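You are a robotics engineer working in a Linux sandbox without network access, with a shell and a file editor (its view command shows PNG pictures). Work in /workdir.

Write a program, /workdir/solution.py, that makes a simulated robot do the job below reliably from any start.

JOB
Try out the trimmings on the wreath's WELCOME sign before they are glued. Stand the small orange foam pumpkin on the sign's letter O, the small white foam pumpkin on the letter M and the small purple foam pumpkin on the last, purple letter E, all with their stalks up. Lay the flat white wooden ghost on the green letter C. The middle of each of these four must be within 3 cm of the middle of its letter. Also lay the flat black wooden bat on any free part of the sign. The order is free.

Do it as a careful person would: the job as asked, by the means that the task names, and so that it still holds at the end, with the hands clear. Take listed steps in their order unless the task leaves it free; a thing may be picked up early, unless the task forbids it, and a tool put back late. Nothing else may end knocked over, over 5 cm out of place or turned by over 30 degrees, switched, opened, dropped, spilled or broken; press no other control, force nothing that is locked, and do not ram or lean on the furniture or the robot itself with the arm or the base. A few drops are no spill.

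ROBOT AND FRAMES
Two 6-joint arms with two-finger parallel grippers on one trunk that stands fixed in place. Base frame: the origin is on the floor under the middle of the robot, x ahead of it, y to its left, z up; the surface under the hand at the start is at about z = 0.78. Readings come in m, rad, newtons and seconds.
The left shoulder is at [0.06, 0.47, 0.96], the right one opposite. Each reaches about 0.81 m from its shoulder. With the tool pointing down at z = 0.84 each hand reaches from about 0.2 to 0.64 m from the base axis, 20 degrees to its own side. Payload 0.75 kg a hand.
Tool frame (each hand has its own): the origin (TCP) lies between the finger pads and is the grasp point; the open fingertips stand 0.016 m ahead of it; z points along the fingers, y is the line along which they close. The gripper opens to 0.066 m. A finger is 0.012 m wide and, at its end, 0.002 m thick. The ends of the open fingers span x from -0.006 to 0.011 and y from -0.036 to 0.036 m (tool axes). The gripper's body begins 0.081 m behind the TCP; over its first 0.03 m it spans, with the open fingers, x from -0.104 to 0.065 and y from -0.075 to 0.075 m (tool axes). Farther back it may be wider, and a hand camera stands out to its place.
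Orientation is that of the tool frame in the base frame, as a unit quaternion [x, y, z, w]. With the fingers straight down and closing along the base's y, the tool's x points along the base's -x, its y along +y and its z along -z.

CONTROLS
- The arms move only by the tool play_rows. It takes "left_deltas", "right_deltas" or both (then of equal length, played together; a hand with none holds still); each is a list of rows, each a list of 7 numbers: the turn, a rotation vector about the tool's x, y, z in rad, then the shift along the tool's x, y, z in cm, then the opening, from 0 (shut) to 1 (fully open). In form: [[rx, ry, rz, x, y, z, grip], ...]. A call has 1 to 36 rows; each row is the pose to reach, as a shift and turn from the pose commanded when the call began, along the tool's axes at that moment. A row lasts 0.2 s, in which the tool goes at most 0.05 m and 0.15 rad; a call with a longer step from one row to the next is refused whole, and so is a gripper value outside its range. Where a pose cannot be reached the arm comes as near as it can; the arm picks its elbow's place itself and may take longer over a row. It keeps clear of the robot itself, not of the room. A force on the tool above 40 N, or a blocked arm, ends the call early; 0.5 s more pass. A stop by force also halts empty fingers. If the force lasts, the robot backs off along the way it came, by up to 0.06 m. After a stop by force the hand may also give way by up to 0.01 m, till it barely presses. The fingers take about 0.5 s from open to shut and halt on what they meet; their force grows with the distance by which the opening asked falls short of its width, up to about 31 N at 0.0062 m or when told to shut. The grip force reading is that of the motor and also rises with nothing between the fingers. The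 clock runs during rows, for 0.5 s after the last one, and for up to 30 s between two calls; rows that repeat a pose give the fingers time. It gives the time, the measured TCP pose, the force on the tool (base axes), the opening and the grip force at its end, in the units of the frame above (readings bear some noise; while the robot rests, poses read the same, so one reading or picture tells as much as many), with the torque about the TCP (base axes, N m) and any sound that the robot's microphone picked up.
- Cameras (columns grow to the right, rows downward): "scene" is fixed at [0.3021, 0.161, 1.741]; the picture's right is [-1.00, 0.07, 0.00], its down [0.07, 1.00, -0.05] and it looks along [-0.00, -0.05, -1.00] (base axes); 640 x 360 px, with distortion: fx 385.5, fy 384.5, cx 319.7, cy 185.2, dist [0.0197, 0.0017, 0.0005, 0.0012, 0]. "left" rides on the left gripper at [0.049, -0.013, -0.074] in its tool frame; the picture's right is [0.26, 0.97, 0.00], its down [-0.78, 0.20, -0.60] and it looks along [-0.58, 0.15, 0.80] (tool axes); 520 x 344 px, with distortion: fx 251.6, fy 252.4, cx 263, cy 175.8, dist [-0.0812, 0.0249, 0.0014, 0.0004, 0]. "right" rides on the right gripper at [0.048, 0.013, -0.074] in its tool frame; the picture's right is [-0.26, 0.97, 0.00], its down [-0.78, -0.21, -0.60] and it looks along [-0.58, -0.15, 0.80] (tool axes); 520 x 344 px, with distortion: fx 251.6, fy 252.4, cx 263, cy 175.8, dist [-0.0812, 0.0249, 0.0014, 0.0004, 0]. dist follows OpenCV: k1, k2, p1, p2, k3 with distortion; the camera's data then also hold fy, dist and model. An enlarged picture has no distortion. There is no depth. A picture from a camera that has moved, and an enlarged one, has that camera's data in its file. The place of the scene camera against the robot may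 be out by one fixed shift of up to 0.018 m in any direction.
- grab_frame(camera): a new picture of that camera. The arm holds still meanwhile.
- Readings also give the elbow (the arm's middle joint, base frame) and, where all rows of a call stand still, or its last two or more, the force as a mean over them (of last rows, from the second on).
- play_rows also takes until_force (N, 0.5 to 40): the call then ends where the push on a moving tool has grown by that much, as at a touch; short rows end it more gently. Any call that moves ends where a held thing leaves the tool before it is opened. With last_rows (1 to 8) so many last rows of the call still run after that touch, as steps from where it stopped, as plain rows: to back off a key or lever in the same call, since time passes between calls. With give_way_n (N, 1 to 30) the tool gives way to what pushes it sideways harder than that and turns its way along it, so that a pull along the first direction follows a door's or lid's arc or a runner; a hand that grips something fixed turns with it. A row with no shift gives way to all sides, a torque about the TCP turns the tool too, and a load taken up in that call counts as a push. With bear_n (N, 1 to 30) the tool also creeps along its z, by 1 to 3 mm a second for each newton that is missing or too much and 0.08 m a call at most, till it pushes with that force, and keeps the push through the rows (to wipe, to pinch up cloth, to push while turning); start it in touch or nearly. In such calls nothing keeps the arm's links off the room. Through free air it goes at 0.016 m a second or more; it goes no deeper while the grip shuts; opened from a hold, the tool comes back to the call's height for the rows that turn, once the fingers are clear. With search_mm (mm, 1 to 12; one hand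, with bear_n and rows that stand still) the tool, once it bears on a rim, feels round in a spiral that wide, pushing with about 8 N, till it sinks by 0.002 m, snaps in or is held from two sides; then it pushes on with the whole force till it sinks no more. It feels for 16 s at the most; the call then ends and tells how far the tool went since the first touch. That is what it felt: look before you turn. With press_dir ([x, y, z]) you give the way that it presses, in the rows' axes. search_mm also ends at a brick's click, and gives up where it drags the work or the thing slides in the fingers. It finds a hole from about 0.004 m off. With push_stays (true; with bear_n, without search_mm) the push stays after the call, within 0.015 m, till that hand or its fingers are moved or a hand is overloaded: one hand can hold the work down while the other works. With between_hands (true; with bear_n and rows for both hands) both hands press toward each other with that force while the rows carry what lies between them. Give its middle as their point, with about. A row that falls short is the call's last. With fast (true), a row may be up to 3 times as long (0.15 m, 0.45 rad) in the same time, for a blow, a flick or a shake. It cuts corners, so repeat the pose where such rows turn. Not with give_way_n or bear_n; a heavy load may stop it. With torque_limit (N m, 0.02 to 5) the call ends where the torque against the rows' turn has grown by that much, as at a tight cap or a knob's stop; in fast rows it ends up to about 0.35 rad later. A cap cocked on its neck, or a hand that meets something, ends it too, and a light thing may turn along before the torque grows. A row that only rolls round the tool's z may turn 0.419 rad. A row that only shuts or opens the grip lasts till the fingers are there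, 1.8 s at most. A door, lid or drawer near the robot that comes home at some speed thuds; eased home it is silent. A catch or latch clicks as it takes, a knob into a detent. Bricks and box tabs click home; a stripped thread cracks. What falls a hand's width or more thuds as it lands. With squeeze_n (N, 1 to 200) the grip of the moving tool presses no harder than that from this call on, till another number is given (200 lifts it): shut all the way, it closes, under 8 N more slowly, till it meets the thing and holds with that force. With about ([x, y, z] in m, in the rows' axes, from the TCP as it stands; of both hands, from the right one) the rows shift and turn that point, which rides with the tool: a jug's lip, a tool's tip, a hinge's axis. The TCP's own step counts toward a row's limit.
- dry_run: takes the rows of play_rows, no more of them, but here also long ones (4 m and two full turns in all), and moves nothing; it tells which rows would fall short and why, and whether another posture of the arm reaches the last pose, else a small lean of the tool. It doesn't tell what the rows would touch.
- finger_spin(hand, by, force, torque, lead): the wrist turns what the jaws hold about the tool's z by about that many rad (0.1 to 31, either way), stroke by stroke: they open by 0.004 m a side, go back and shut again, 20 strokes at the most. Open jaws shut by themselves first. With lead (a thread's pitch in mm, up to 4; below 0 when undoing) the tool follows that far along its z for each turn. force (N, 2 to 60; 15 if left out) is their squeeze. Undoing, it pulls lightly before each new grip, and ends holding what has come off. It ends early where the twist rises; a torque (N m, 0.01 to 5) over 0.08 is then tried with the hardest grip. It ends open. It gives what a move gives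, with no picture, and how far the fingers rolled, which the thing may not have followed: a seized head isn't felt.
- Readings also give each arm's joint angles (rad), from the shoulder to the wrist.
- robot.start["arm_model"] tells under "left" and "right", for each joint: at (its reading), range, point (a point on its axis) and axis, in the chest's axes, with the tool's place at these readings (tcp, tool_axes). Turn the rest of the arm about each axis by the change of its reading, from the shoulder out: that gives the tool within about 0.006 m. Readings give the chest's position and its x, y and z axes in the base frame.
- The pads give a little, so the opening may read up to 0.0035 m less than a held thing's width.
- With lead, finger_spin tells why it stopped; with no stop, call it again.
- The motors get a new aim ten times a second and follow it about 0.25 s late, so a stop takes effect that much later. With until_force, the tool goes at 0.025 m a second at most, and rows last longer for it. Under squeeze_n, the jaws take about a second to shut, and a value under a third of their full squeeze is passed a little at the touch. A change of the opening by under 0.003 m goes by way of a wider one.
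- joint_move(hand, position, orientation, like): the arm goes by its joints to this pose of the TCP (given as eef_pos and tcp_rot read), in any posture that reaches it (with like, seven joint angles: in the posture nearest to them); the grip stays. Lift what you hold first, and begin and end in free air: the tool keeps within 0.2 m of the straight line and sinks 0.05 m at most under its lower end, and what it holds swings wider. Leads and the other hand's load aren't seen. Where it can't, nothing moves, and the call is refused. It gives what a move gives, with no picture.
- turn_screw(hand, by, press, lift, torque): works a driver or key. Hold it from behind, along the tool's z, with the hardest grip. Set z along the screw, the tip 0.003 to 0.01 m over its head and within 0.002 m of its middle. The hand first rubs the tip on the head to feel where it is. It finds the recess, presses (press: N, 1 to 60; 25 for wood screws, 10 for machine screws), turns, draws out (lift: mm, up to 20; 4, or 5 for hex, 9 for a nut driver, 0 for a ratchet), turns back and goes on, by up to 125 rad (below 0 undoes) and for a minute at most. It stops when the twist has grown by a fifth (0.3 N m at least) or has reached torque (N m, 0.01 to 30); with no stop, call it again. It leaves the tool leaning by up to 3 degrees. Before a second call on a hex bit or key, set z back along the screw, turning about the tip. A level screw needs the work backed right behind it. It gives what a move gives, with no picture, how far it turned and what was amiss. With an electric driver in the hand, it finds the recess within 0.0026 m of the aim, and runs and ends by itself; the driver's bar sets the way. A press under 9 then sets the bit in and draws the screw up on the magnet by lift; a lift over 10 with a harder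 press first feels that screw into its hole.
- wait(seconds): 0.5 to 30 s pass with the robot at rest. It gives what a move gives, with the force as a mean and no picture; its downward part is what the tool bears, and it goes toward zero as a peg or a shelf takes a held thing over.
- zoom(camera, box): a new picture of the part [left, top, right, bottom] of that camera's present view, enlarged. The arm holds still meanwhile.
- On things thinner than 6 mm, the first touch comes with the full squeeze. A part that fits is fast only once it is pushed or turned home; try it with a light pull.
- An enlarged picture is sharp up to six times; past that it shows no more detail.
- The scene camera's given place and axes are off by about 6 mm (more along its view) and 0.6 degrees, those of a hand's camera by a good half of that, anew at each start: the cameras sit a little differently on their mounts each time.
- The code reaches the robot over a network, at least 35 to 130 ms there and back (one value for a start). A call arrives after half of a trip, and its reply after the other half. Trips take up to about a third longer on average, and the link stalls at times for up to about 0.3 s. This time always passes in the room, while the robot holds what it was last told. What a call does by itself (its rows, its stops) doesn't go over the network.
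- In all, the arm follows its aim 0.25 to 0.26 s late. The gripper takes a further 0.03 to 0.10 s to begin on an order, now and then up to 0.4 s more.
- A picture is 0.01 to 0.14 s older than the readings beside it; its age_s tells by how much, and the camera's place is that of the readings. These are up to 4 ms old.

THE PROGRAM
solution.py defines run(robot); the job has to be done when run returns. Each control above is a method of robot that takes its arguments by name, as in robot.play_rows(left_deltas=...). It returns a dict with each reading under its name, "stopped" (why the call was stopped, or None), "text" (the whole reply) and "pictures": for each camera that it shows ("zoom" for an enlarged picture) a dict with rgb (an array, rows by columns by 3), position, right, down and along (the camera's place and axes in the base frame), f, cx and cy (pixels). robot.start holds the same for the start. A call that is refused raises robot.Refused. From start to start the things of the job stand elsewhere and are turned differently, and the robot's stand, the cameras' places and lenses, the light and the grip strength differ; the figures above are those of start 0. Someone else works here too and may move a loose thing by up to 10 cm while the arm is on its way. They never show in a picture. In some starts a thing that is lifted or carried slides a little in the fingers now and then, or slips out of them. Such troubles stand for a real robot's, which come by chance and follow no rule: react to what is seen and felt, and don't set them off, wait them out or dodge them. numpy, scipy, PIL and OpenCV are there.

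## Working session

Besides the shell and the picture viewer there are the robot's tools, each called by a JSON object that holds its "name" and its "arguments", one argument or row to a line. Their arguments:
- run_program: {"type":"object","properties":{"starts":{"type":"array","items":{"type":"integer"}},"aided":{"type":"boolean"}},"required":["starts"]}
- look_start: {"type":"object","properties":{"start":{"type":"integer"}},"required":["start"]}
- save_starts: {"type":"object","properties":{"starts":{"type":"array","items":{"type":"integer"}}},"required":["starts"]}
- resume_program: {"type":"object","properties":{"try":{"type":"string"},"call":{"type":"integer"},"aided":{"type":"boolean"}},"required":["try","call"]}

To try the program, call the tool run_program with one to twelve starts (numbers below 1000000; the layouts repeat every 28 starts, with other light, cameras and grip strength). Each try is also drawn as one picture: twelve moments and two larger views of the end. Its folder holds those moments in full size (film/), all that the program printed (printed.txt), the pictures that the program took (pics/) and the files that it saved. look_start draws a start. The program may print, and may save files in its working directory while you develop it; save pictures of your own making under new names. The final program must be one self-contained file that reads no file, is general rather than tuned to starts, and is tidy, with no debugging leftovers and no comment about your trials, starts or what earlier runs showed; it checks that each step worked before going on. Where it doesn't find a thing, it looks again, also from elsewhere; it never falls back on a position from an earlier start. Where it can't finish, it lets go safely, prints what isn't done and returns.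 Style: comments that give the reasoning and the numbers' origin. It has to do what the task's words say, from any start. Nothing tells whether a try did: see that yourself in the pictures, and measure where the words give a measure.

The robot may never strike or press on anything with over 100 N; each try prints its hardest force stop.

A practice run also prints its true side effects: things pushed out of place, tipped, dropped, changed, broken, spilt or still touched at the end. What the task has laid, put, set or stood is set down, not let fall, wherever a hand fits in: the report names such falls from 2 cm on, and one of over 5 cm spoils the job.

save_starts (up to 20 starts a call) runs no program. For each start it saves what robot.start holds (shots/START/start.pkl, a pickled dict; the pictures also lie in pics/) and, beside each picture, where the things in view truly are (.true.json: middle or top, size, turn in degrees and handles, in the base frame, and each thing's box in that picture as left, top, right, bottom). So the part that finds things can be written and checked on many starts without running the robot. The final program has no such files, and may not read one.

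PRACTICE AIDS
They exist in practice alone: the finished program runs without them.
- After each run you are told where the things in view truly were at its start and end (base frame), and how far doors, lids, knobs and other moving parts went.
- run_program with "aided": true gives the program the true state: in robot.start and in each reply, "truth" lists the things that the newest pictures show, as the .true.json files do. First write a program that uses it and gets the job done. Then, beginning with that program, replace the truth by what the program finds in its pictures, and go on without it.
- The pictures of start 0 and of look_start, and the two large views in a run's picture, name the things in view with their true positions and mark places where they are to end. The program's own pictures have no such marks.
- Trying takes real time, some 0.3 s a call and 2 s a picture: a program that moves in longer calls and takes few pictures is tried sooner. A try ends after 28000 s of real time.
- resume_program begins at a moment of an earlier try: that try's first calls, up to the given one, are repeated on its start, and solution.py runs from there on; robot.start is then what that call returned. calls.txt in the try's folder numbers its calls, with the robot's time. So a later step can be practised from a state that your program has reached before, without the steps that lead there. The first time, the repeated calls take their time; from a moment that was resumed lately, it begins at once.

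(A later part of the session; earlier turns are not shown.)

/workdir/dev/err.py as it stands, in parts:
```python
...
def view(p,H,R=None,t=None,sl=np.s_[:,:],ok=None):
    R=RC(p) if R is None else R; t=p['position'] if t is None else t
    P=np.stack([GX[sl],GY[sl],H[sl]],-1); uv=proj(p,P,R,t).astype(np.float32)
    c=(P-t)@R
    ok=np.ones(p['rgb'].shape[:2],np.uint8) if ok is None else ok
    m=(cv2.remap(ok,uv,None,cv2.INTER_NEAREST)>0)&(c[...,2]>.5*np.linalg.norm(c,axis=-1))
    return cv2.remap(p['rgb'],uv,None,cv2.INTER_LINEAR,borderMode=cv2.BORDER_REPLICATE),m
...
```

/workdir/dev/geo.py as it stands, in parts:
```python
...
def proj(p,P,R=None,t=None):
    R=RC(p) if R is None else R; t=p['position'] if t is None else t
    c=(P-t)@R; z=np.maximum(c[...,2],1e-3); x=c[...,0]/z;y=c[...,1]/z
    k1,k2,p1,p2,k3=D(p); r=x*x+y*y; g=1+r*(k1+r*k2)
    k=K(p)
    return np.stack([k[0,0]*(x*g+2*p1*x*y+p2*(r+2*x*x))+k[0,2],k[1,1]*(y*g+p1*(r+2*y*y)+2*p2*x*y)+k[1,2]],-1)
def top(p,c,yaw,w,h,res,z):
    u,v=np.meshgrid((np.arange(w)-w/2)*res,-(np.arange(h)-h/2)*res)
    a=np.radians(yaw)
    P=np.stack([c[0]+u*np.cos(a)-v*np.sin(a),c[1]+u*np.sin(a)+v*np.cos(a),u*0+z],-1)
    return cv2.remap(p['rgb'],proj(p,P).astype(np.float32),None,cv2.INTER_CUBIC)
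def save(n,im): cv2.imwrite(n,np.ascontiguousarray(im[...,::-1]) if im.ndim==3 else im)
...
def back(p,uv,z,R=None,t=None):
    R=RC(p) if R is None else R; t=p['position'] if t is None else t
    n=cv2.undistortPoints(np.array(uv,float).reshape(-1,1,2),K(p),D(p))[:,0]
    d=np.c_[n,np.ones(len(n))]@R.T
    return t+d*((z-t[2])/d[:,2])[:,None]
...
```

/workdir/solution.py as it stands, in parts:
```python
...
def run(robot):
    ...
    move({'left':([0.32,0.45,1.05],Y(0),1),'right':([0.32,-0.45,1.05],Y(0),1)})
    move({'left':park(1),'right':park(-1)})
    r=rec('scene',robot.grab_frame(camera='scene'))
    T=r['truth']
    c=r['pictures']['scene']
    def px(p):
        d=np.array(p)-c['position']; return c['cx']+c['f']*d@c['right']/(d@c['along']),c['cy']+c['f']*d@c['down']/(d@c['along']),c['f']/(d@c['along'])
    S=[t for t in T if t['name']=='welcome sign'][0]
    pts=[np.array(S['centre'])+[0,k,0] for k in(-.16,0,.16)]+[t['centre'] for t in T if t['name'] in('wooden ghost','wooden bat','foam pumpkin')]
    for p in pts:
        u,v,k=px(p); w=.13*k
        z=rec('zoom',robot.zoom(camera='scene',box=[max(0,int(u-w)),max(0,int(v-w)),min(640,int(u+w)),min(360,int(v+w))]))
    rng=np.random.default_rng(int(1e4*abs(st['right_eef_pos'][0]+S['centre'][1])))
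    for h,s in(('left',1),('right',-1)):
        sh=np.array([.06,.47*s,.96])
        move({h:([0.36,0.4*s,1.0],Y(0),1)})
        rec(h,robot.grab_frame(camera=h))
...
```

View /workdir/m.png

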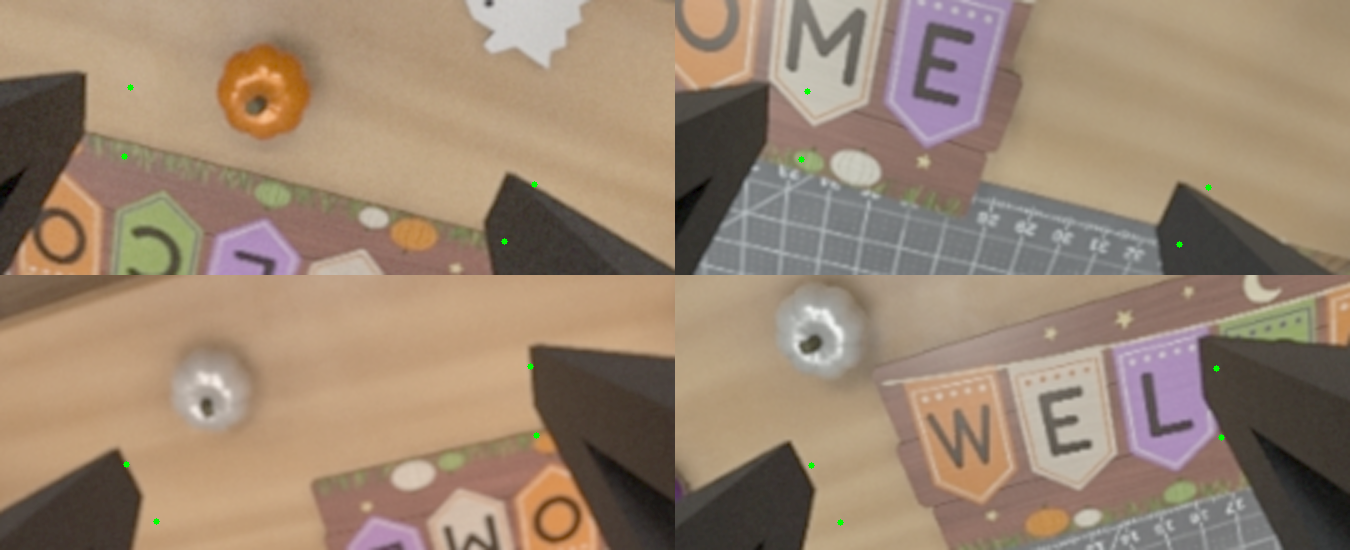

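```bash
cd /workdir; cat > dev/tips.py <<'EOF'
import sys,glob; sys.path.insert(0,'dev')
from geo import *
from scipy.optimize import least_squares
for run in sorted(glob.glob('runs/006_start*')):
    L=pickle.load(open(run+'/log.pkl','rb'))
    for h in('left','right'):
        V=[r for t,r in L if t==h][:4]; r=V[0]; p=r['pictures'][h]
        g=np.max([cv2.GaussianBlur(v['pictures'][h]['rgb'].max(2),(0,0),.7) for v in V],0)
        m=cv2.morphologyEx((g<80).astype(np.uint8),cv2.MORPH_OPEN,np.ones((2,2)))
        R=Rot.from_quat(r[h+'_tcp_rot']).as_matrix(); t=np.array(r[h+'_eef_pos'])
        U=[];P=[]
        for s in(-1,1):
            c=np.array([.006,.033*s,.016]); u=proj(p,t+R@c); d=proj(p,t+R@(c+[.001,-.001*s,.0005]))-u
            yy,xx=np.nonzero(g<80); q=np.c_[xx,yy]; q=q[np.linalg.norm(q-u,axis=1)<45]
            U.append(q[(q@d).argmax()]);P.append(c)
        s=least_squares(lambda x:(proj(p,t+(np.array(P)-x)@R.T)-U).ravel(),np.zeros(3),x_scale=.001)
        print(run,h,1000*s.x,s.fun,np.ravel(U))
        if 'start0' in run and h=='left':
            c=R.T@(p['position']-t)+s.x
            for uv in[(188,100),(186,124),(130,235),(78,343),(170,135),(100,215),(0,325),(100,140),(0,180)]:
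                d=R.T@(back(p,[uv],.78)[0]-p['position']); print(uv,1000*(c+d*(-.033-c[1])/d[1]))
L=pickle.load(open('runs/006_start3/log.pkl','rb'))
Z=[r['pictures'][t] for t,r in L if t in('scene','zoom')]
out=None
for z in Z[:4]:
    im=top(z,[.403,.092],89,1300,500,.0004,.784); m=cv2.erode((im.sum(2)>0).astype(np.uint8),np.ones((9,9)))>0
    out=im if out is None else np.where(m[...,None],im,out)
for k in range(-3,4): cv2.circle(out,(int(650+k*168),250),3,(0,255,255),-1)
save('m.png',out)
EOF
python3 dev/tips.py
```

```text
runs/006_start0 left [-6.6 -2.7  5.2] [-0.2  0.8  0.2 -0.9] [188 100 360 144]
(188, 100) [  6.2 -33.   16.2]
(186, 124) [ -3.3 -33.   16.6]
(130, 235) [ -6.4 -33.  -33.1]
(78, 343) [ -7.8 -33.  -54.2]
(170, 135) [  3.1 -33.   -4.1]
(100, 215) [  9.4 -33.  -42. ]
(0, 325) [ 12.9 -33.  -59.4]
(100, 140) [ 21.3 -33.  -39. ]
(0, 180) [ 25.8 -33.  -53.6]
runs/006_start0 right [ 1.4 -1.  -5.5] [-0.1 -0.4  0.1  0.4] [189 148 343 110]
runs/006_start12 left [-4.6 -2.1  4.5] [ 0.1 -0.3 -0.1  0.3] [186 106 356 147]
runs/006_start12 right [-1.4 -0.1 -2.1] [-0.  -0.2  0.   0.1] [184 146 344 107]
runs/006_start3 left [ 3.   3.8 -0.1] [ 0.  -0.1 -0.   0.1] [172 114 333 152]
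runs/006_start3 right [-1.4 -0.6  1.4] [ 0.   0.1 -0.  -0.1] [180 147 346 107]
```

View /workdir/m.png

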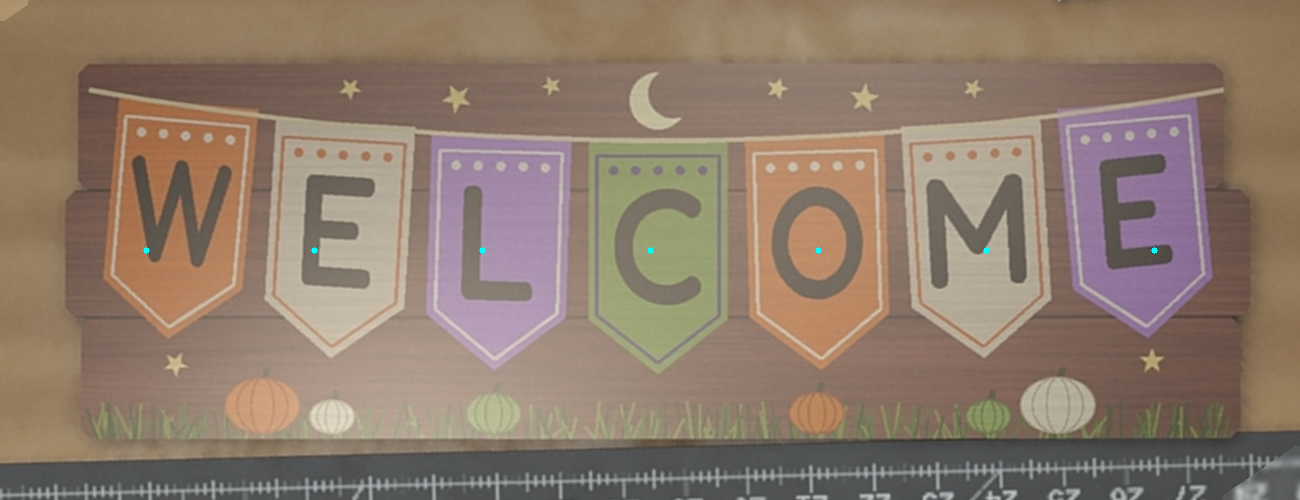

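{"name": "save_starts", "arguments": {
  "starts": [28,29,30,31,32,33,34,35,36,37,38,39,40,41,42,43,44,45,46,47]
}}

```text
shots/28: start.pkl, pics/000_scene.true.json, pics/000_right.true.json, pics/000_left.true.json
shots/29: start.pkl, pics/000_scene.true.json, pics/000_right.true.json, pics/000_left.true.json
shots/30: start.pkl, pics/000_scene.true.json, pics/000_right.true.json, pics/000_left.true.json
shots/31: start.pkl, pics/000_scene.true.json, pics/000_right.true.json, pics/000_left.true.json
shots/32: start.pkl, pics/000_scene.true.json, pics/000_right.true.json, pics/000_left.true.json
shots/33: start.pkl, pics/000_scene.true.json, pics/000_right.true.json, pics/000_left.true.json
shots/34: start.pkl, pics/000_scene.true.json, pics/000_right.true.json, pics/000_left.true.json
shots/35: start.pkl, pics/000_scene.true.json, pics/000_right.true.json, pics/000_left.true.json
shots/36: start.pkl, pics/000_scene.true.json, pics/000_right.true.json, pics/000_left.true.json
shots/37: start.pkl, pics/000_scene.true.json, pics/000_right.true.json, pics/000_left.true.json
shots/38: start.pkl, pics/000_scene.true.json, pics/000_right.true.json, pics/000_left.true.json
shots/39: start.pkl, pics/000_scene.true.json, pics/000_right.true.json, pics/000_left.true.json
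shots/40: start.pkl, pics/000_scene.true.json, pics/000_right.true.json, pics/000_left.true.json
shots/41: start.pkl, pics/000_scene.true.json, pics/000_right.true.json, pics/000_left.true.json
shots/42: start.pkl, pics/000_scene.true.json, pics/000_right.true.json, pics/000_left.true.json
shots/43: start.pkl, pics/000_scene.true.json, pics/000_right.true.json, pics/000_left.true.json
shots/44: start.pkl, pics/000_scene.true.json, pics/000_right.true.json, pics/000_left.true.json
shots/45: start.pkl, pics/000_scene.true.json, pics/000_right.true.json, pics/000_left.true.json
shots/46: start.pkl, pics/000_scene.true.json, pics/000_right.true.json, pics/000_left.true.json
shots/47: start.pkl, pics/000_scene.true.json, pics/000_right.true.json, pics/000_left.true.json
```

```bash
cd /workdir; cat > dev/cols.py <<'EOF'
import sys,glob; sys.path.insert(0,'dev')
from geo import *
tiles=[]
for i in range(48):
    d=pickle.load(open(f'shots/{i}/start.pkl','rb'))
    T=json.load(open(f'shots/{i}/pics/000_scene.true.json'))['things']
    T=sorted([x for x in T if x['name'] in ('wooden ghost','wooden bat','foam pumpkin')],key=lambda x:(x['name'],x['centre'][1]))
    if i>=28:
        T0=json.load(open(f'shots/{i-28}/pics/000_scene.true.json'))['things']
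        T0=sorted([x for x in T0 if x['name'] in ('wooden ghost','wooden bat','foam pumpkin')],key=lambda x:(x['name'],x['centre'][1]))
        print(i,len(T),max(np.linalg.norm(np.subtract(a['centre'],b['centre'])) for a,b in zip(T,T0)).round(3),d['pictures']['scene']['f'],end='; ')
    tiles.append(np.hstack([top(d['pictures']['scene'],t['centre'],-90,64,64,.002,t['centre'][2]) for t in T]+[np.zeros((64,6,3),np.uint8)]))
save('m.png',np.vstack([np.hstack(tiles[i:i+4]) for i in range(0,48,4)]))
EOF
python3 dev/cols.py
```

```text
28 5 0.0 365.5; 29 5 0.0 278.4; 30 5 0.0 488.5; 31 5 0.0 488.5; 32 5 0.0 488.5; 33 5 0.0 488.5; 34 5 0.001 315.0; 35 5 0.0 488.5; 36 5 0.0 466.8; 37 5 0.0 488.5; 38 5 0.0 488.5; 39 5 0.0 464.4; 40 5 0.0 442.1; 41 5 0.0 488.5; 42 5 0.0 462.6; 43 5 0.0 301.1; 44 5 0.001 488.5; 45 5 0.0 488.5; 46 5 0.0 488.5; 47 5 0.0 484.2; 
```

View /workdir/m.png

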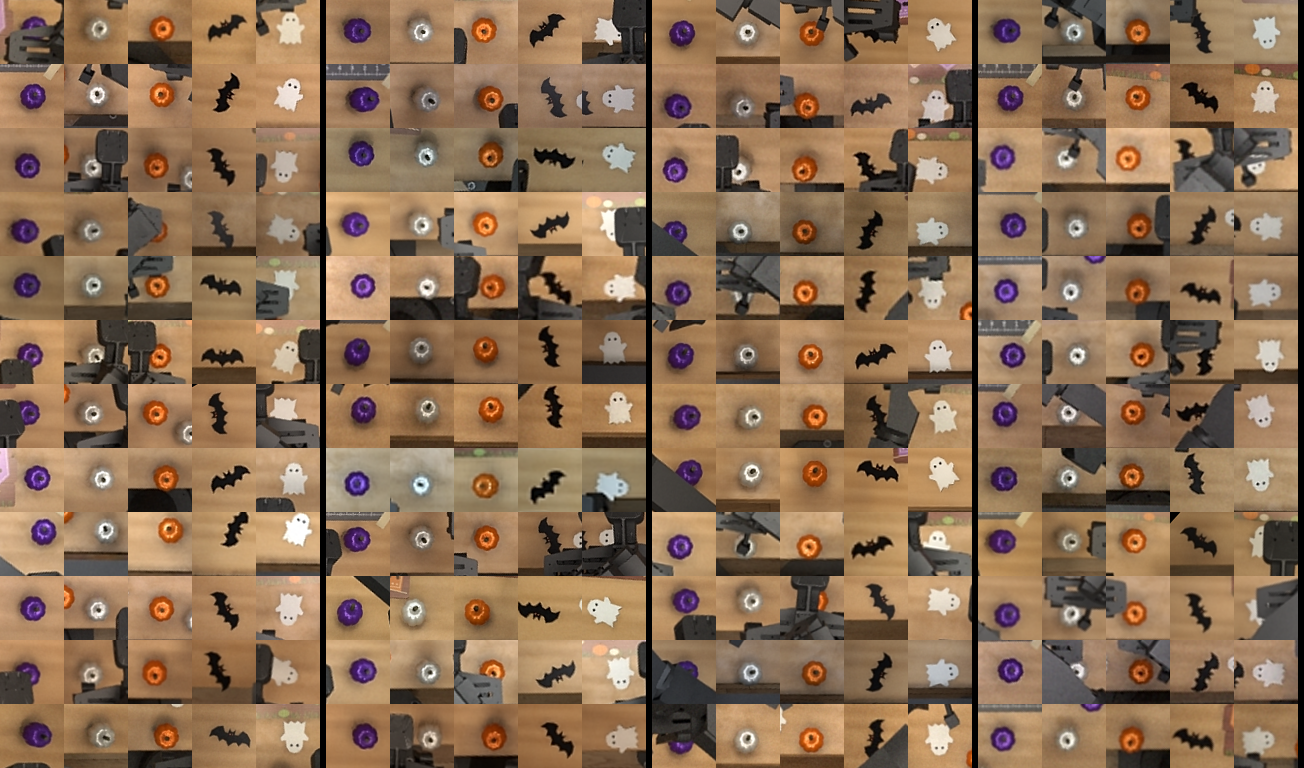

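```bash
cd /workdir; cat > dev/p1_see.py <<'EOF'
"""Set three foam pumpkins, a wooden ghost and a wooden bat on the WELCOME sign.

The work goes in rounds. With both arms parked the scene camera surveys the table;
one trimming that is not in its place is then fetched, and the next survey checks
the result. So a missed grip, a slip or a thing moved by someone else only costs
another round.

All places are kept as the scene camera sees them. Each arm is fitted to that frame
by matching its hand camera's pictures to the survey, which takes out the errors of
the camera mounts and of the joint readings together. Units are m, rad and N.
"""
from dataclasses import dataclass, replace

import cv2
import numpy as np
from scipy.optimize import least_squares
from scipy.spatial.transform import Rotation

DEG = np.pi / 180


def symmetric(right_half_mm):
    """A closed outline in metres from its right half in millimetres."""
    half = np.array(right_half_mm) / 1000
    return np.vstack([half, half[::-1] * [-1, 1]])


def turned(points, yaw):
    c, s = np.cos(yaw), np.sin(yaw)
    return np.asarray(points) @ np.array([[c, s], [-s, c]])


def wrapped(angle):
    return (angle + np.pi) % (2 * np.pi) - np.pi


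def length(vectors):
    return np.linalg.norm(vectors, axis=-1)


# ---------------------------------------------------------------------------
# The things. Sizes and outlines are measured on enlarged views from above.
# ---------------------------------------------------------------------------

TABLE = 0.78
SIGN_FACE = TABLE + 0.004       # 3 mm board, one edge resting on the 2 mm cutting mat
WORK_AREA = np.array([[0.14, -0.66], [0.74, 0.66]])     # what the two hands can reach

SIGN_HALF = np.array([0.230, 0.075])    # of its shortest plank; own x runs from W to E
# The seven pennants of W, E, L, C, O, M, E hang from a sagging string.
LETTERS = np.array([(0.0645 * k, 0.001 + 0.0015 * k * k) for k in range(-3, 4)])
PENNANT = symmetric([(28, 42), (28, -28), (0, -51)])
PENNANTS = [at + turned(PENNANT, 0.03 * (k - 3)) for k, at in enumerate(LETTERS)]
# How each pennant differs from the brown board in green, red/green and blue/green.
ORANGE, CREAM, PURPLE, GREEN = (1, 1, -1), (1, -1, 0), (1, 0, 1), (1, -1, -1)
PENNANT_TINTS = np.array([ORANGE, CREAM, PURPLE, GREEN, ORANGE, CREAM, PURPLE])

PLY = 0.003                     # thickness of ghost and bat
OUTLINES = {
    "ghost": symmetric([(0, 32), (9, 30), (16, 20), (17, 6), (26, 8), (28, 2), (19, -8),
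                        (22, -31), (13, -26), (7, -32), (0, -27.5)]),
    "bat": symmetric([(2, 12), (6, 17.5), (7, 7), (14, 7.5), (20, 18.5), (31, 14.5),
                      (40, 4.5), (42, -10.5), (34, -5), (26.5, -5), (20, -13.5),
                      (14, -8), (7, -10), (0, -18.5)]),
}
PUMPKIN_RADIUS = 0.025
PUMPKIN_MIDDLE = 0.018          # height of its widest girth, half that of its body
STALK_FOOT, STALK_TOP, STALK_RADIUS = 0.035, 0.049, 0.004
PUMPKINS = ("purple pumpkin", "white pumpkin", "orange pumpkin")

LETTER_OF = {"ghost": 3, "orange pumpkin": 4, "white pumpkin": 5, "purple pumpkin": 6}
# The ghost goes on while the sign is bare, then the pumpkins from the end inward, so
# that each has one neighbour at most. The bat comes last, as the free part of the
# sign also serves to pass things from hand to hand.
TRIMMINGS = ("ghost", *PUMPKINS, "bat")


@dataclass
class Thing:
    """Something that lies or stands level on a floor: the table or the sign."""
    name: str
    xy: np.ndarray
    yaw: float = 0.0
    floor: float = TABLE
    score: float = 0.0
    upright: bool = True

    def to_world(self, points):
        return self.xy + turned(points, self.yaw)

    def to_own(self, points):
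        return turned(points - self.xy, -self.yaw)


def inset(sign, points):
    """How far points lie inside the sign's edge; negative outside."""
    return (SIGN_HALF - np.abs(sign.to_own(points))).min(axis=-1)


# ---------------------------------------------------------------------------
# Seeing
# ---------------------------------------------------------------------------

@dataclass
class View:
    """A picture with its lens, its camera's pose and a mask of the usable pixels."""
    rgb: np.ndarray
    lens: np.ndarray
    dist: np.ndarray
    position: np.ndarray
    axes: np.ndarray
    usable: np.ndarray

    @classmethod
    def of(cls, picture):
        lens = np.array([[picture["f"], 0, picture["cx"]],
                         [0, picture.get("fy", picture["f"]), picture["cy"]], [0, 0, 1.0]])
        axes = np.array([picture["right"], picture["down"], picture["along"]]).T
        return cls(picture["rgb"], lens, np.array(picture.get("dist", np.zeros(5)), float),
                   np.array(picture["position"]), Rotation.from_matrix(axes).as_matrix(),
                   np.ones(picture["rgb"].shape[:2], np.uint8))

    def project(self, points):
        local = (points - self.position) @ self.axes
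        depth = np.maximum(local[..., 2], 0.3 * length(local))  # keeps the rear out of view
        x, y = local[..., 0] / depth, local[..., 1] / depth
        k1, k2, p1, p2, k3 = self.dist
        r = x * x + y * y
        gain = 1 + r * (k1 + r * (k2 + r * k3))
        bent = np.stack([x * gain + 2 * p1 * x * y + p2 * (r + 2 * x * x),
                         y * gain + 2 * p2 * x * y + p1 * (r + 2 * y * y)], axis=-1)
        return bent * np.diag(self.lens)[:2] + self.lens[:2, 2]

    def cast(self, points, z):
        """Where the rays through these points meet the level plane at height z."""
        rays = points - self.position
        return (self.position + rays * ((z - self.position[2]) / rays[:, 2])[:, None])[:, :2]

    def from_above(self, xy, z):
        """The picture laid on a grid of places at height z, and where it is valid."""
        pixels = self.project(lifted(xy, z)).astype(np.float32)
        image = cv2.remap(self.rgb, pixels, None, cv2.INTER_LINEAR,
                          borderMode=cv2.BORDER_REPLICATE)
        return image.astype(np.float32), cv2.remap(self.usable, pixels, None, cv2.INTER_NEAREST)


def lifted(xy, z):
    return np.concatenate([xy, np.broadcast_to(z, xy.shape[:-1])[..., None]], axis=-1)


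def grid(area, step):
    (x0, y0), (x1, y1) = area
    return np.stack(np.meshgrid(np.arange(x0, x1, step), np.arange(y0, y1, step)), axis=-1)


def around(xy, reach):
    return np.array([xy - reach, xy + reach])


def blurred(image, sigma):
    return cv2.GaussianBlur(image, (0, 0), sigma)


def stencil(outline, step, reach=None):
    """A filled outline as a kernel whose middle is the outline's origin."""
    size = 2 * int((reach or np.abs(outline).max()) / step + 2) + 1
    fine = np.zeros((4 * size, 4 * size), np.uint8)
    cv2.fillPoly(fine, [np.round(4 * outline / step + 2 * size - 0.5).astype(np.int32)], 255)
    return cv2.resize(fine, (size, size), interpolation=cv2.INTER_AREA).astype(np.float32) / 255


def summed(field, kernel):
    return cv2.filter2D(field.astype(np.float32), -1, kernel, borderType=cv2.BORDER_CONSTANT)


def girth(outline):
    return length(outline - np.roll(outline, 1, axis=0)).sum()


def log_colours(view, xy, z):
    """Red, green and blue as logarithms, so that edges look alike in any light."""
    image, valid = view.from_above(xy, z)
    # The 12 grey levels keep the grain of black parts from counting as colour.
    return np.log(blurred(image, 1.0) + 12).transpose(2, 0, 1), valid


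def inflow(channel, valid, faint):
    """A field whose sum inside an outline, over the outline's length, is the share of
    the outline along which the channel rises inward (Gauss's theorem). Slopes below
    `faint` count less, all stronger ones alike, so glare and shade matter little."""
    dy, dx = np.gradient(channel)
    weight = valid / np.sqrt(dx * dx + dy * dy + faint ** 2)
    return -np.gradient(dx * weight, axis=1) - np.gradient(dy * weight, axis=0)


def sign_scores(view, xy, step, yaws):
    (red, green, blue), valid = log_colours(view, xy, SIGN_FACE)
    fields = [inflow(channel, valid, 0.015) for channel in (green, red - green, blue - green)]
    total = np.abs(PENNANT_TINTS).sum() * girth(PENNANT)
    for yaw in yaws:
        shapes = np.array([stencil(turned(p, yaw), step, SIGN_HALF[0]) for p in PENNANTS])
        kernels = np.tensordot(PENNANT_TINTS.T, shapes, 1).astype(np.float32)
        yield sum(summed(field, kernel) for field, kernel in zip(fields, kernels)) / total


def flat_scores(view, name, floor, xy, step, yaws):
    """In blue the ghost is lighter, in red the bat is darker, than wood, sign or mat."""
    (red, _, blue), valid = log_colours(view, xy, floor + PLY)
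    field = inflow(blue if name == "ghost" else -red, valid, 0.03)
    for yaw in yaws:
        yield summed(field, stencil(turned(OUTLINES[name], yaw), step)) / girth(OUTLINES[name])


def silhouette(view, xy, floor, rings):
    """The outline of a stack of (radius, height) rings at xy, as this view casts it
    on the level of a pumpkin's middle."""
    circle = np.array([turned([1, 0], a) for a in np.arange(0, 360, 15) * DEG])
    points = np.vstack([lifted(xy + radius * circle, floor + z) for radius, z in rings])
    flat = view.cast(points, floor + PUMPKIN_MIDDLE) - xy
    return cv2.convexHull(flat.astype(np.float32))[:, 0]


def pumpkin_cues(view, name, floor, xy, step):
    """Three maps from 0 to 1: a round rim, the right colour in it, a stalk on top."""
    colours, valid = log_colours(view, xy, floor + PUMPKIN_MIDDLE)
    red, green, blue = colours
    middle = xy.mean(axis=(0, 1))
    # The grooves between the ribs make the rim 1 mm smaller on average.
    outline = silhouette(view, middle, floor,
                         [((PUMPKIN_RADIUS - 0.001) * np.cos(a), PUMPKIN_MIDDLE * (1 + np.sin(a)))
                          for a in np.arange(-75, 76, 15) * DEG])
    body = stencil(outline, step, 0.05)
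    stalk, collar = (stencil(silhouette(view, middle, floor, [(r, STALK_FOOT), (r, STALK_TOP)]),
                             step, 0.05) for r in (STALK_RADIUS, 3 * STALK_RADIUS))

    def mean(field, kernel):
        return summed(field * valid, kernel) / kernel.sum()

    # The rim may be lighter or darker than the ground, so edge directions are compared
    # by their doubled angles, as squares of complex numbers.
    slopes = [dx + 1j * dy for dy, dx in map(np.gradient, (green, 3 * (red - blue)))]
    edges = valid * sum(s * s for s in slopes) / (sum(abs(s) ** 2 for s in slopes) + 0.02 ** 2)
    dy, dx = np.gradient(blurred(body, 0.7))
    normals = (dx + 1j * dy) ** 2 / (np.hypot(dx, dy) + 1e-6)
    rim = (summed(edges.real, normals.real) + summed(edges.imag, normals.imag)) / abs(normals).sum()

    # Log ratios: bare wood has red/green near 0.3 and green/blue near 0.4; orange foam
    # has twice that, purple foam more blue than green, white foam nearly no tint.
    if name == "orange pumpkin":
        match = np.minimum(red - green - 0.35, green - blue - 0.45)
    elif name == "purple pumpkin":
        match = np.minimum(red - green - 0.1, blue - green - 0.3)
    else:
        match = np.minimum(0.6 - np.ptp(colours, axis=0), green - np.log(70))
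    colour = mean(np.clip(match / 0.2, 0, 1), body)

    dark = np.clip(mean(colours.max(axis=0), collar - stalk) - mean(colours.max(axis=0), stalk), 0, 1)
    # The stalk is bent, and may stand 4 mm off the middle to any side.
    slack = 2 * round(0.004 / step) + 1
    return rim, colour, cv2.dilate(dark, cv2.getStructuringElement(cv2.MORPH_ELLIPSE, (slack, slack)))


def matches(view, name, floor, area, step, yaws, count=1, radius=np.inf):
    """The best places for a thing within `radius` of the area's middle."""
    xy = grid(area, step)
    if name == "sign":
        scores = np.array(list(sign_scores(view, xy, step, yaws)))
    elif name in OUTLINES:
        scores = np.array(list(flat_scores(view, name, floor, xy, step, yaws)))
    else:
        rim, colour, stalk = pumpkin_cues(view, name, floor, xy, step)
        scores = ((rim + 0.5 * np.minimum(stalk, 0.5)) * np.clip(colour / 0.3 - 1, 0, 1))[None]
    scores[:, length(xy - area.mean(axis=0)) > radius] = -1
    for _ in range(count):
        k, row, col = np.unravel_index(scores.argmax(), scores.shape)
        t = Thing(name, xy[row, col], yaws[k], floor, scores[k, row, col])
        if name in PUMPKINS: t.cues = np.array([rim[row, col], colour[row, col], stalk[row, col]])
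        yield t
        scores[:, length(xy - xy[row, col]) < 0.02] = -1


def find(view, name, area, sign=None):
    step, turn, reach, count = (0.003, 2 * DEG, 0.25, 1) if name == "sign" else (0.002, 8 * DEG, 0.06, 5)
    found = []
    for rough in matches(view, name, TABLE, area, step, np.arange(-np.pi, np.pi, turn), count):
        floor = SIGN_FACE if sign and inset(sign, rough.xy) > 0 else TABLE
        found += matches(view, name, floor, around(rough.xy, reach), 0.4 * step,
                         rough.yaw + turn * np.linspace(-0.8, 0.8, 9), radius=0.012)
    return sorted(found, key=lambda thing: -thing.score)
EOF
cat > dev/evalshots.py <<'EOF'
import sys,time,pickle,json; sys.path.insert(0,'dev')
from p1_see import *
from multiprocessing import Pool
cv2.setNumThreads(1)
def one(i):
    d=pickle.load(open(f'shots/{i}/start.pkl','rb'))
    T=json.load(open(f'shots/{i}/pics/000_scene.true.json'))['things']
    T=sorted([x for x in T if x['name'] in ('wooden ghost','wooden bat','foam pumpkin','welcome sign')],key=lambda x:(x['name'],x['centre'][1]))
    v=View.of(d['pictures']['scene']); s='%2d '%i; t0=time.time()
    for n,t in zip((*PUMPKINS,'sign','bat','ghost'),T):
        F=find(v,n,WORK_AREA)
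        g=[f for f in F if length(f.xy-t['centre'][:2])<.035]; b=[f for f in F if length(f.xy-t['centre'][:2])>=.035]
        s+=' %s %s/%s%s'%(n[0],'%.2f'%g[0].score if g else ' -- ','%.2f'%b[0].score if b else '',' ' if g and g[0] is F[0] else '!')
    return s+' %.0fs'%(time.time()-t0)
with Pool(2) as p: print('\n'.join(p.map(one,range(0,48))))
EOF
OMP_NUM_THREADS=1 python3 dev/evalshots.py
```

```text
 0  p 0.12/0.00  w 1.12/0.65  o 1.18/  s 480.12/  b 1130.09/559.96  g 1100.84/617.88  4s
 1  p 1.13/  w 1.11/0.69  o 1.16/  s 552.30/  b 1165.37/580.28  g 816.26/540.65  4s
 2  p 1.14/  w 1.04/0.72  o 1.01/0.71  s 413.72/  b  -- /581.45! g 1157.72/613.90  4s
 3  p 1.18/  w 1.12/0.73  o 1.15/  s 513.14/  b 1071.19/609.21  g 1138.43/695.20  4s
 4  p 1.14/  w 1.09/0.76  o 1.17/  s 373.45/  b 1163.94/609.04  g 1149.11/582.09  4s
 5  p 1.12/  w 1.08/0.73  o 1.17/0.00  s 549.56/  b 1156.79/572.08  g 1159.93/601.42  4s
 6  p 1.16/  w 1.09/0.71  o 1.14/  s 571.78/  b 1141.06/631.03  g 1039.84/609.36  4s
 7  p 1.12/  w 0.93/0.78  o 1.16/0.19  s 507.33/  b 1155.65/599.45  g 1152.78/581.90  4s
 8  p 1.18/  w 0.75/0.65  o 1.13/0.00  s 568.76/  b 1136.67/640.39  g 1098.96/599.48  4s
 9  p 1.17/  w 1.08/0.82  o 1.18/-0.00  s 604.66/  b 1141.22/605.66  g 1135.23/606.75  4s
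10  p 1.14/  w 0.61/0.71! o 1.14/0.49  s 553.50/  b 825.70/530.09  g 1115.22/630.63  4s
11  p 1.11/  w 0.86/0.74  o 1.11/  s 512.25/  b 510.24/568.71! g  -- /597.27! 4s
12  p 1.06/  w 1.11/0.71  o  -- /0.00! s 537.24/  b 1074.77/672.28  g 1067.80/689.52  4s
13  p 1.16/  w 1.10/0.68  o 1.19/  s 518.66/  b 1144.08/598.08  g  -- /661.43! 4s
14  p 0.82/0.00  w 1.03/0.67  o 1.16/  s 347.48/  b 1151.65/625.84  g 1146.14/729.20  4s
15  p 1.15/  w 1.09/0.86  o 1.19/-0.00  s 591.65/  b 1123.09/630.90  g 1069.08/697.36  4s
16  p 1.13/  w 1.12/0.77  o 1.15/  s 538.29/  b 1125.11/543.95  g 827.97/577.23  4s
17  p 1.14/  w 1.05/0.79  o 1.16/0.15  s 551.84/  b 1029.85/642.08  g 1070.53/655.78  4s
18  p 1.15/  w  -- /0.73! o 1.14/  s 506.75/  b 1102.55/603.85  g 855.39/623.81  4s
19  p 1.15/  w 1.09/0.75  o 1.17/-0.00  s 584.55/  b 1091.41/581.12  g 1085.73/623.13  4s
20  p 1.03/  w 0.67/0.60  o 1.05/0.00  s 512.82/  b 1128.40/646.05  g 1068.68/673.89  4s
21  p 1.14/  w 1.14/0.77  o 1.18/0.67  s 526.40/  b 1149.41/659.37  g 1151.95/672.29  4s
22  p 1.18/  w 1.09/0.78  o 1.18/0.62  s 580.19/  b 1164.39/599.53  g 1150.70/624.84  4s
23  p 1.18/  w 1.08/0.82  o 1.19/  s 567.32/  b 795.32/589.87  g 1080.34/635.02  4s
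24  p 0.92/0.00  w 1.10/0.69  o 1.17/0.00  s 544.93/  b 1163.21/637.10  g 899.56/657.06  4s
25  p 1.14/  w 1.12/0.71  o 1.16/0.87  s 485.88/  b 1142.78/578.98  g 1140.08/710.19  4s
26  p 1.17/  w 1.08/0.56  o 1.17/  s 400.53/  b 891.35/654.33  g 1127.99/644.14  4s
27  p 1.15/  w 0.90/0.79  o 1.18/  s 409.40/  b 859.15/551.49  g 1103.24/679.06  4s
28  p 1.16/  w 1.11/0.66  o 1.15/0.00  s 532.99/  b 1155.75/516.39  g 1117.16/569.31  4s
29  p 1.13/  w 1.10/0.85  o 1.11/0.00  s 574.96/  b 1099.97/592.67  g 1013.45/649.39  4s
30  p 0.90/  w 1.12/0.69  o 1.16/0.86  s 439.80/  b 1161.39/581.42  g 1157.64/695.85  4s
31  p 1.13/  w 1.04/0.70  o 1.17/  s 449.96/  b 1131.53/608.68  g 1118.41/578.94  4s
32  p 1.13/0.89  w 1.11/0.74  o 0.54/1.18! s  -- /451.78! b  -- /1143.87! g  -- /1113.51! 4s
33  p 1.17/  w 1.10/0.69  o 1.16/0.00  s 551.76/  b 987.26/617.97  g  -- /584.54! 4s
34  p 1.16/  w 0.88/0.69  o 1.16/  s 498.08/  b 1120.61/624.30  g 617.45/585.18  4s
35  p 1.11/  w 1.13/0.67  o 1.17/  s 529.38/  b 1139.24/732.14  g  -- /729.50! 4s
36  p 1.18/  w 1.10/0.73  o 1.16/  s 559.27/  b 1153.56/684.03  g 1127.61/594.33  4s
37  p 1.17/  w 1.12/0.74  o 1.15/0.40  s 558.94/  b 1158.87/586.11  g 1161.30/616.06  4s
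38  p 1.14/  w 1.11/0.65  o  -- /0.00! s 580.97/  b 1120.06/579.40  g 1124.05/629.09  4s
39  p 1.12/  w 0.88/0.64  o 1.09/0.00  s 520.27/  b 1107.29/636.54  g  -- /674.17! 4s
40  p 0.45/0.00  w 0.97/0.65  o 1.20/  s 557.15/  b 1130.38/601.97  g 825.54/670.02  5s
41  p 1.15/  w 1.08/0.62  o 0.55/0.00  s 486.18/  b 1146.51/581.94  g 1083.86/565.95  5s
42  p  -- /0.00! w 1.07/0.72  o 1.18/  s 457.14/  b 1141.23/560.15  g 1129.79/596.50  4s
43  p 1.13/  w  -- /0.83! o 1.18/  s 507.09/  b 1112.31/598.44  g 1052.66/570.34  4s
44  p 1.15/  w 1.08/0.74  o 1.16/  s 578.01/  b 1152.35/560.84  g 1151.38/563.11  5s
45  p 1.13/  w 1.04/0.69  o 1.15/  s 586.89/  b 1144.52/572.41  g 1118.28/618.30  4s
46  p 0.32/0.00  w 1.14/0.56  o 1.17/  s 353.32/  b 1024.91/607.79  g 1098.55/692.68  5s
47  p 1.16/  w 1.06/0.69  o 1.14/0.00  s 573.74/  b 1102.52/613.72  g 1073.13/700.24  5s
```

```bash
cd /workdir; python3 -c "
import sys; sys.path.insert(0,'dev')
from geo import *
for z in (.7,.75,.8,.85):
  print(z,[ (1000*back(pickle.load(open(f'shots/{i}/start.pkl','rb'))['pictures']['scene'],[uv],z)[0,:2]).round() for i,uv in ((8,(516,122)),(6,(507,236)),(10,(442,53)),(0,(365,185)),(2,(42,162)),(4,(133,73)),(14,(79,72)))])
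"; ls runs/006_start3/film; python3 -c "
import cv2,glob,numpy as np
f=sorted(glob.glob('/workdir/runs/006_start3/film/*.png')); im=[cv2.imread(f[i]) for i in (2,3,8,9)]; print(im[0].shape)
cv2.imwrite('/workdir/m.png',np.vstack([np.hstack(im[:2]),np.hstack(im[2:])]))"
```

```text
0.7 [array([ 96., 669.]), array([110., 633.]), array([ 97., 720.]), array([177., 119.]), array([174., 695.]), array([179., 685.]), array([166., 693.])]
0.75 [array([116., 647.]), array([128., 621.]), array([117., 684.]), array([183., 121.]), array([173., 658.]), array([180., 652.]), array([165., 660.])]
0.8 [array([136., 625.]), array([145., 610.]), array([137., 649.]), array([189., 123.]), array([171., 622.]), array([180., 618.]), array([165., 627.])]
0.85 [array([156., 602.]), array([162., 598.]), array([157., 613.]), array([195., 125.]), array([169., 585.]), array([180., 585.]), array([165., 595.])]
00_0s.png
01_6s.png
02_18s.png
03_32s.png
04_43s.png
05_54s.png
06_60s.png
07_70s.png
08_83s.png
09_94s.png
10_108s.png
11_120s.png
(400, 640, 3)
```

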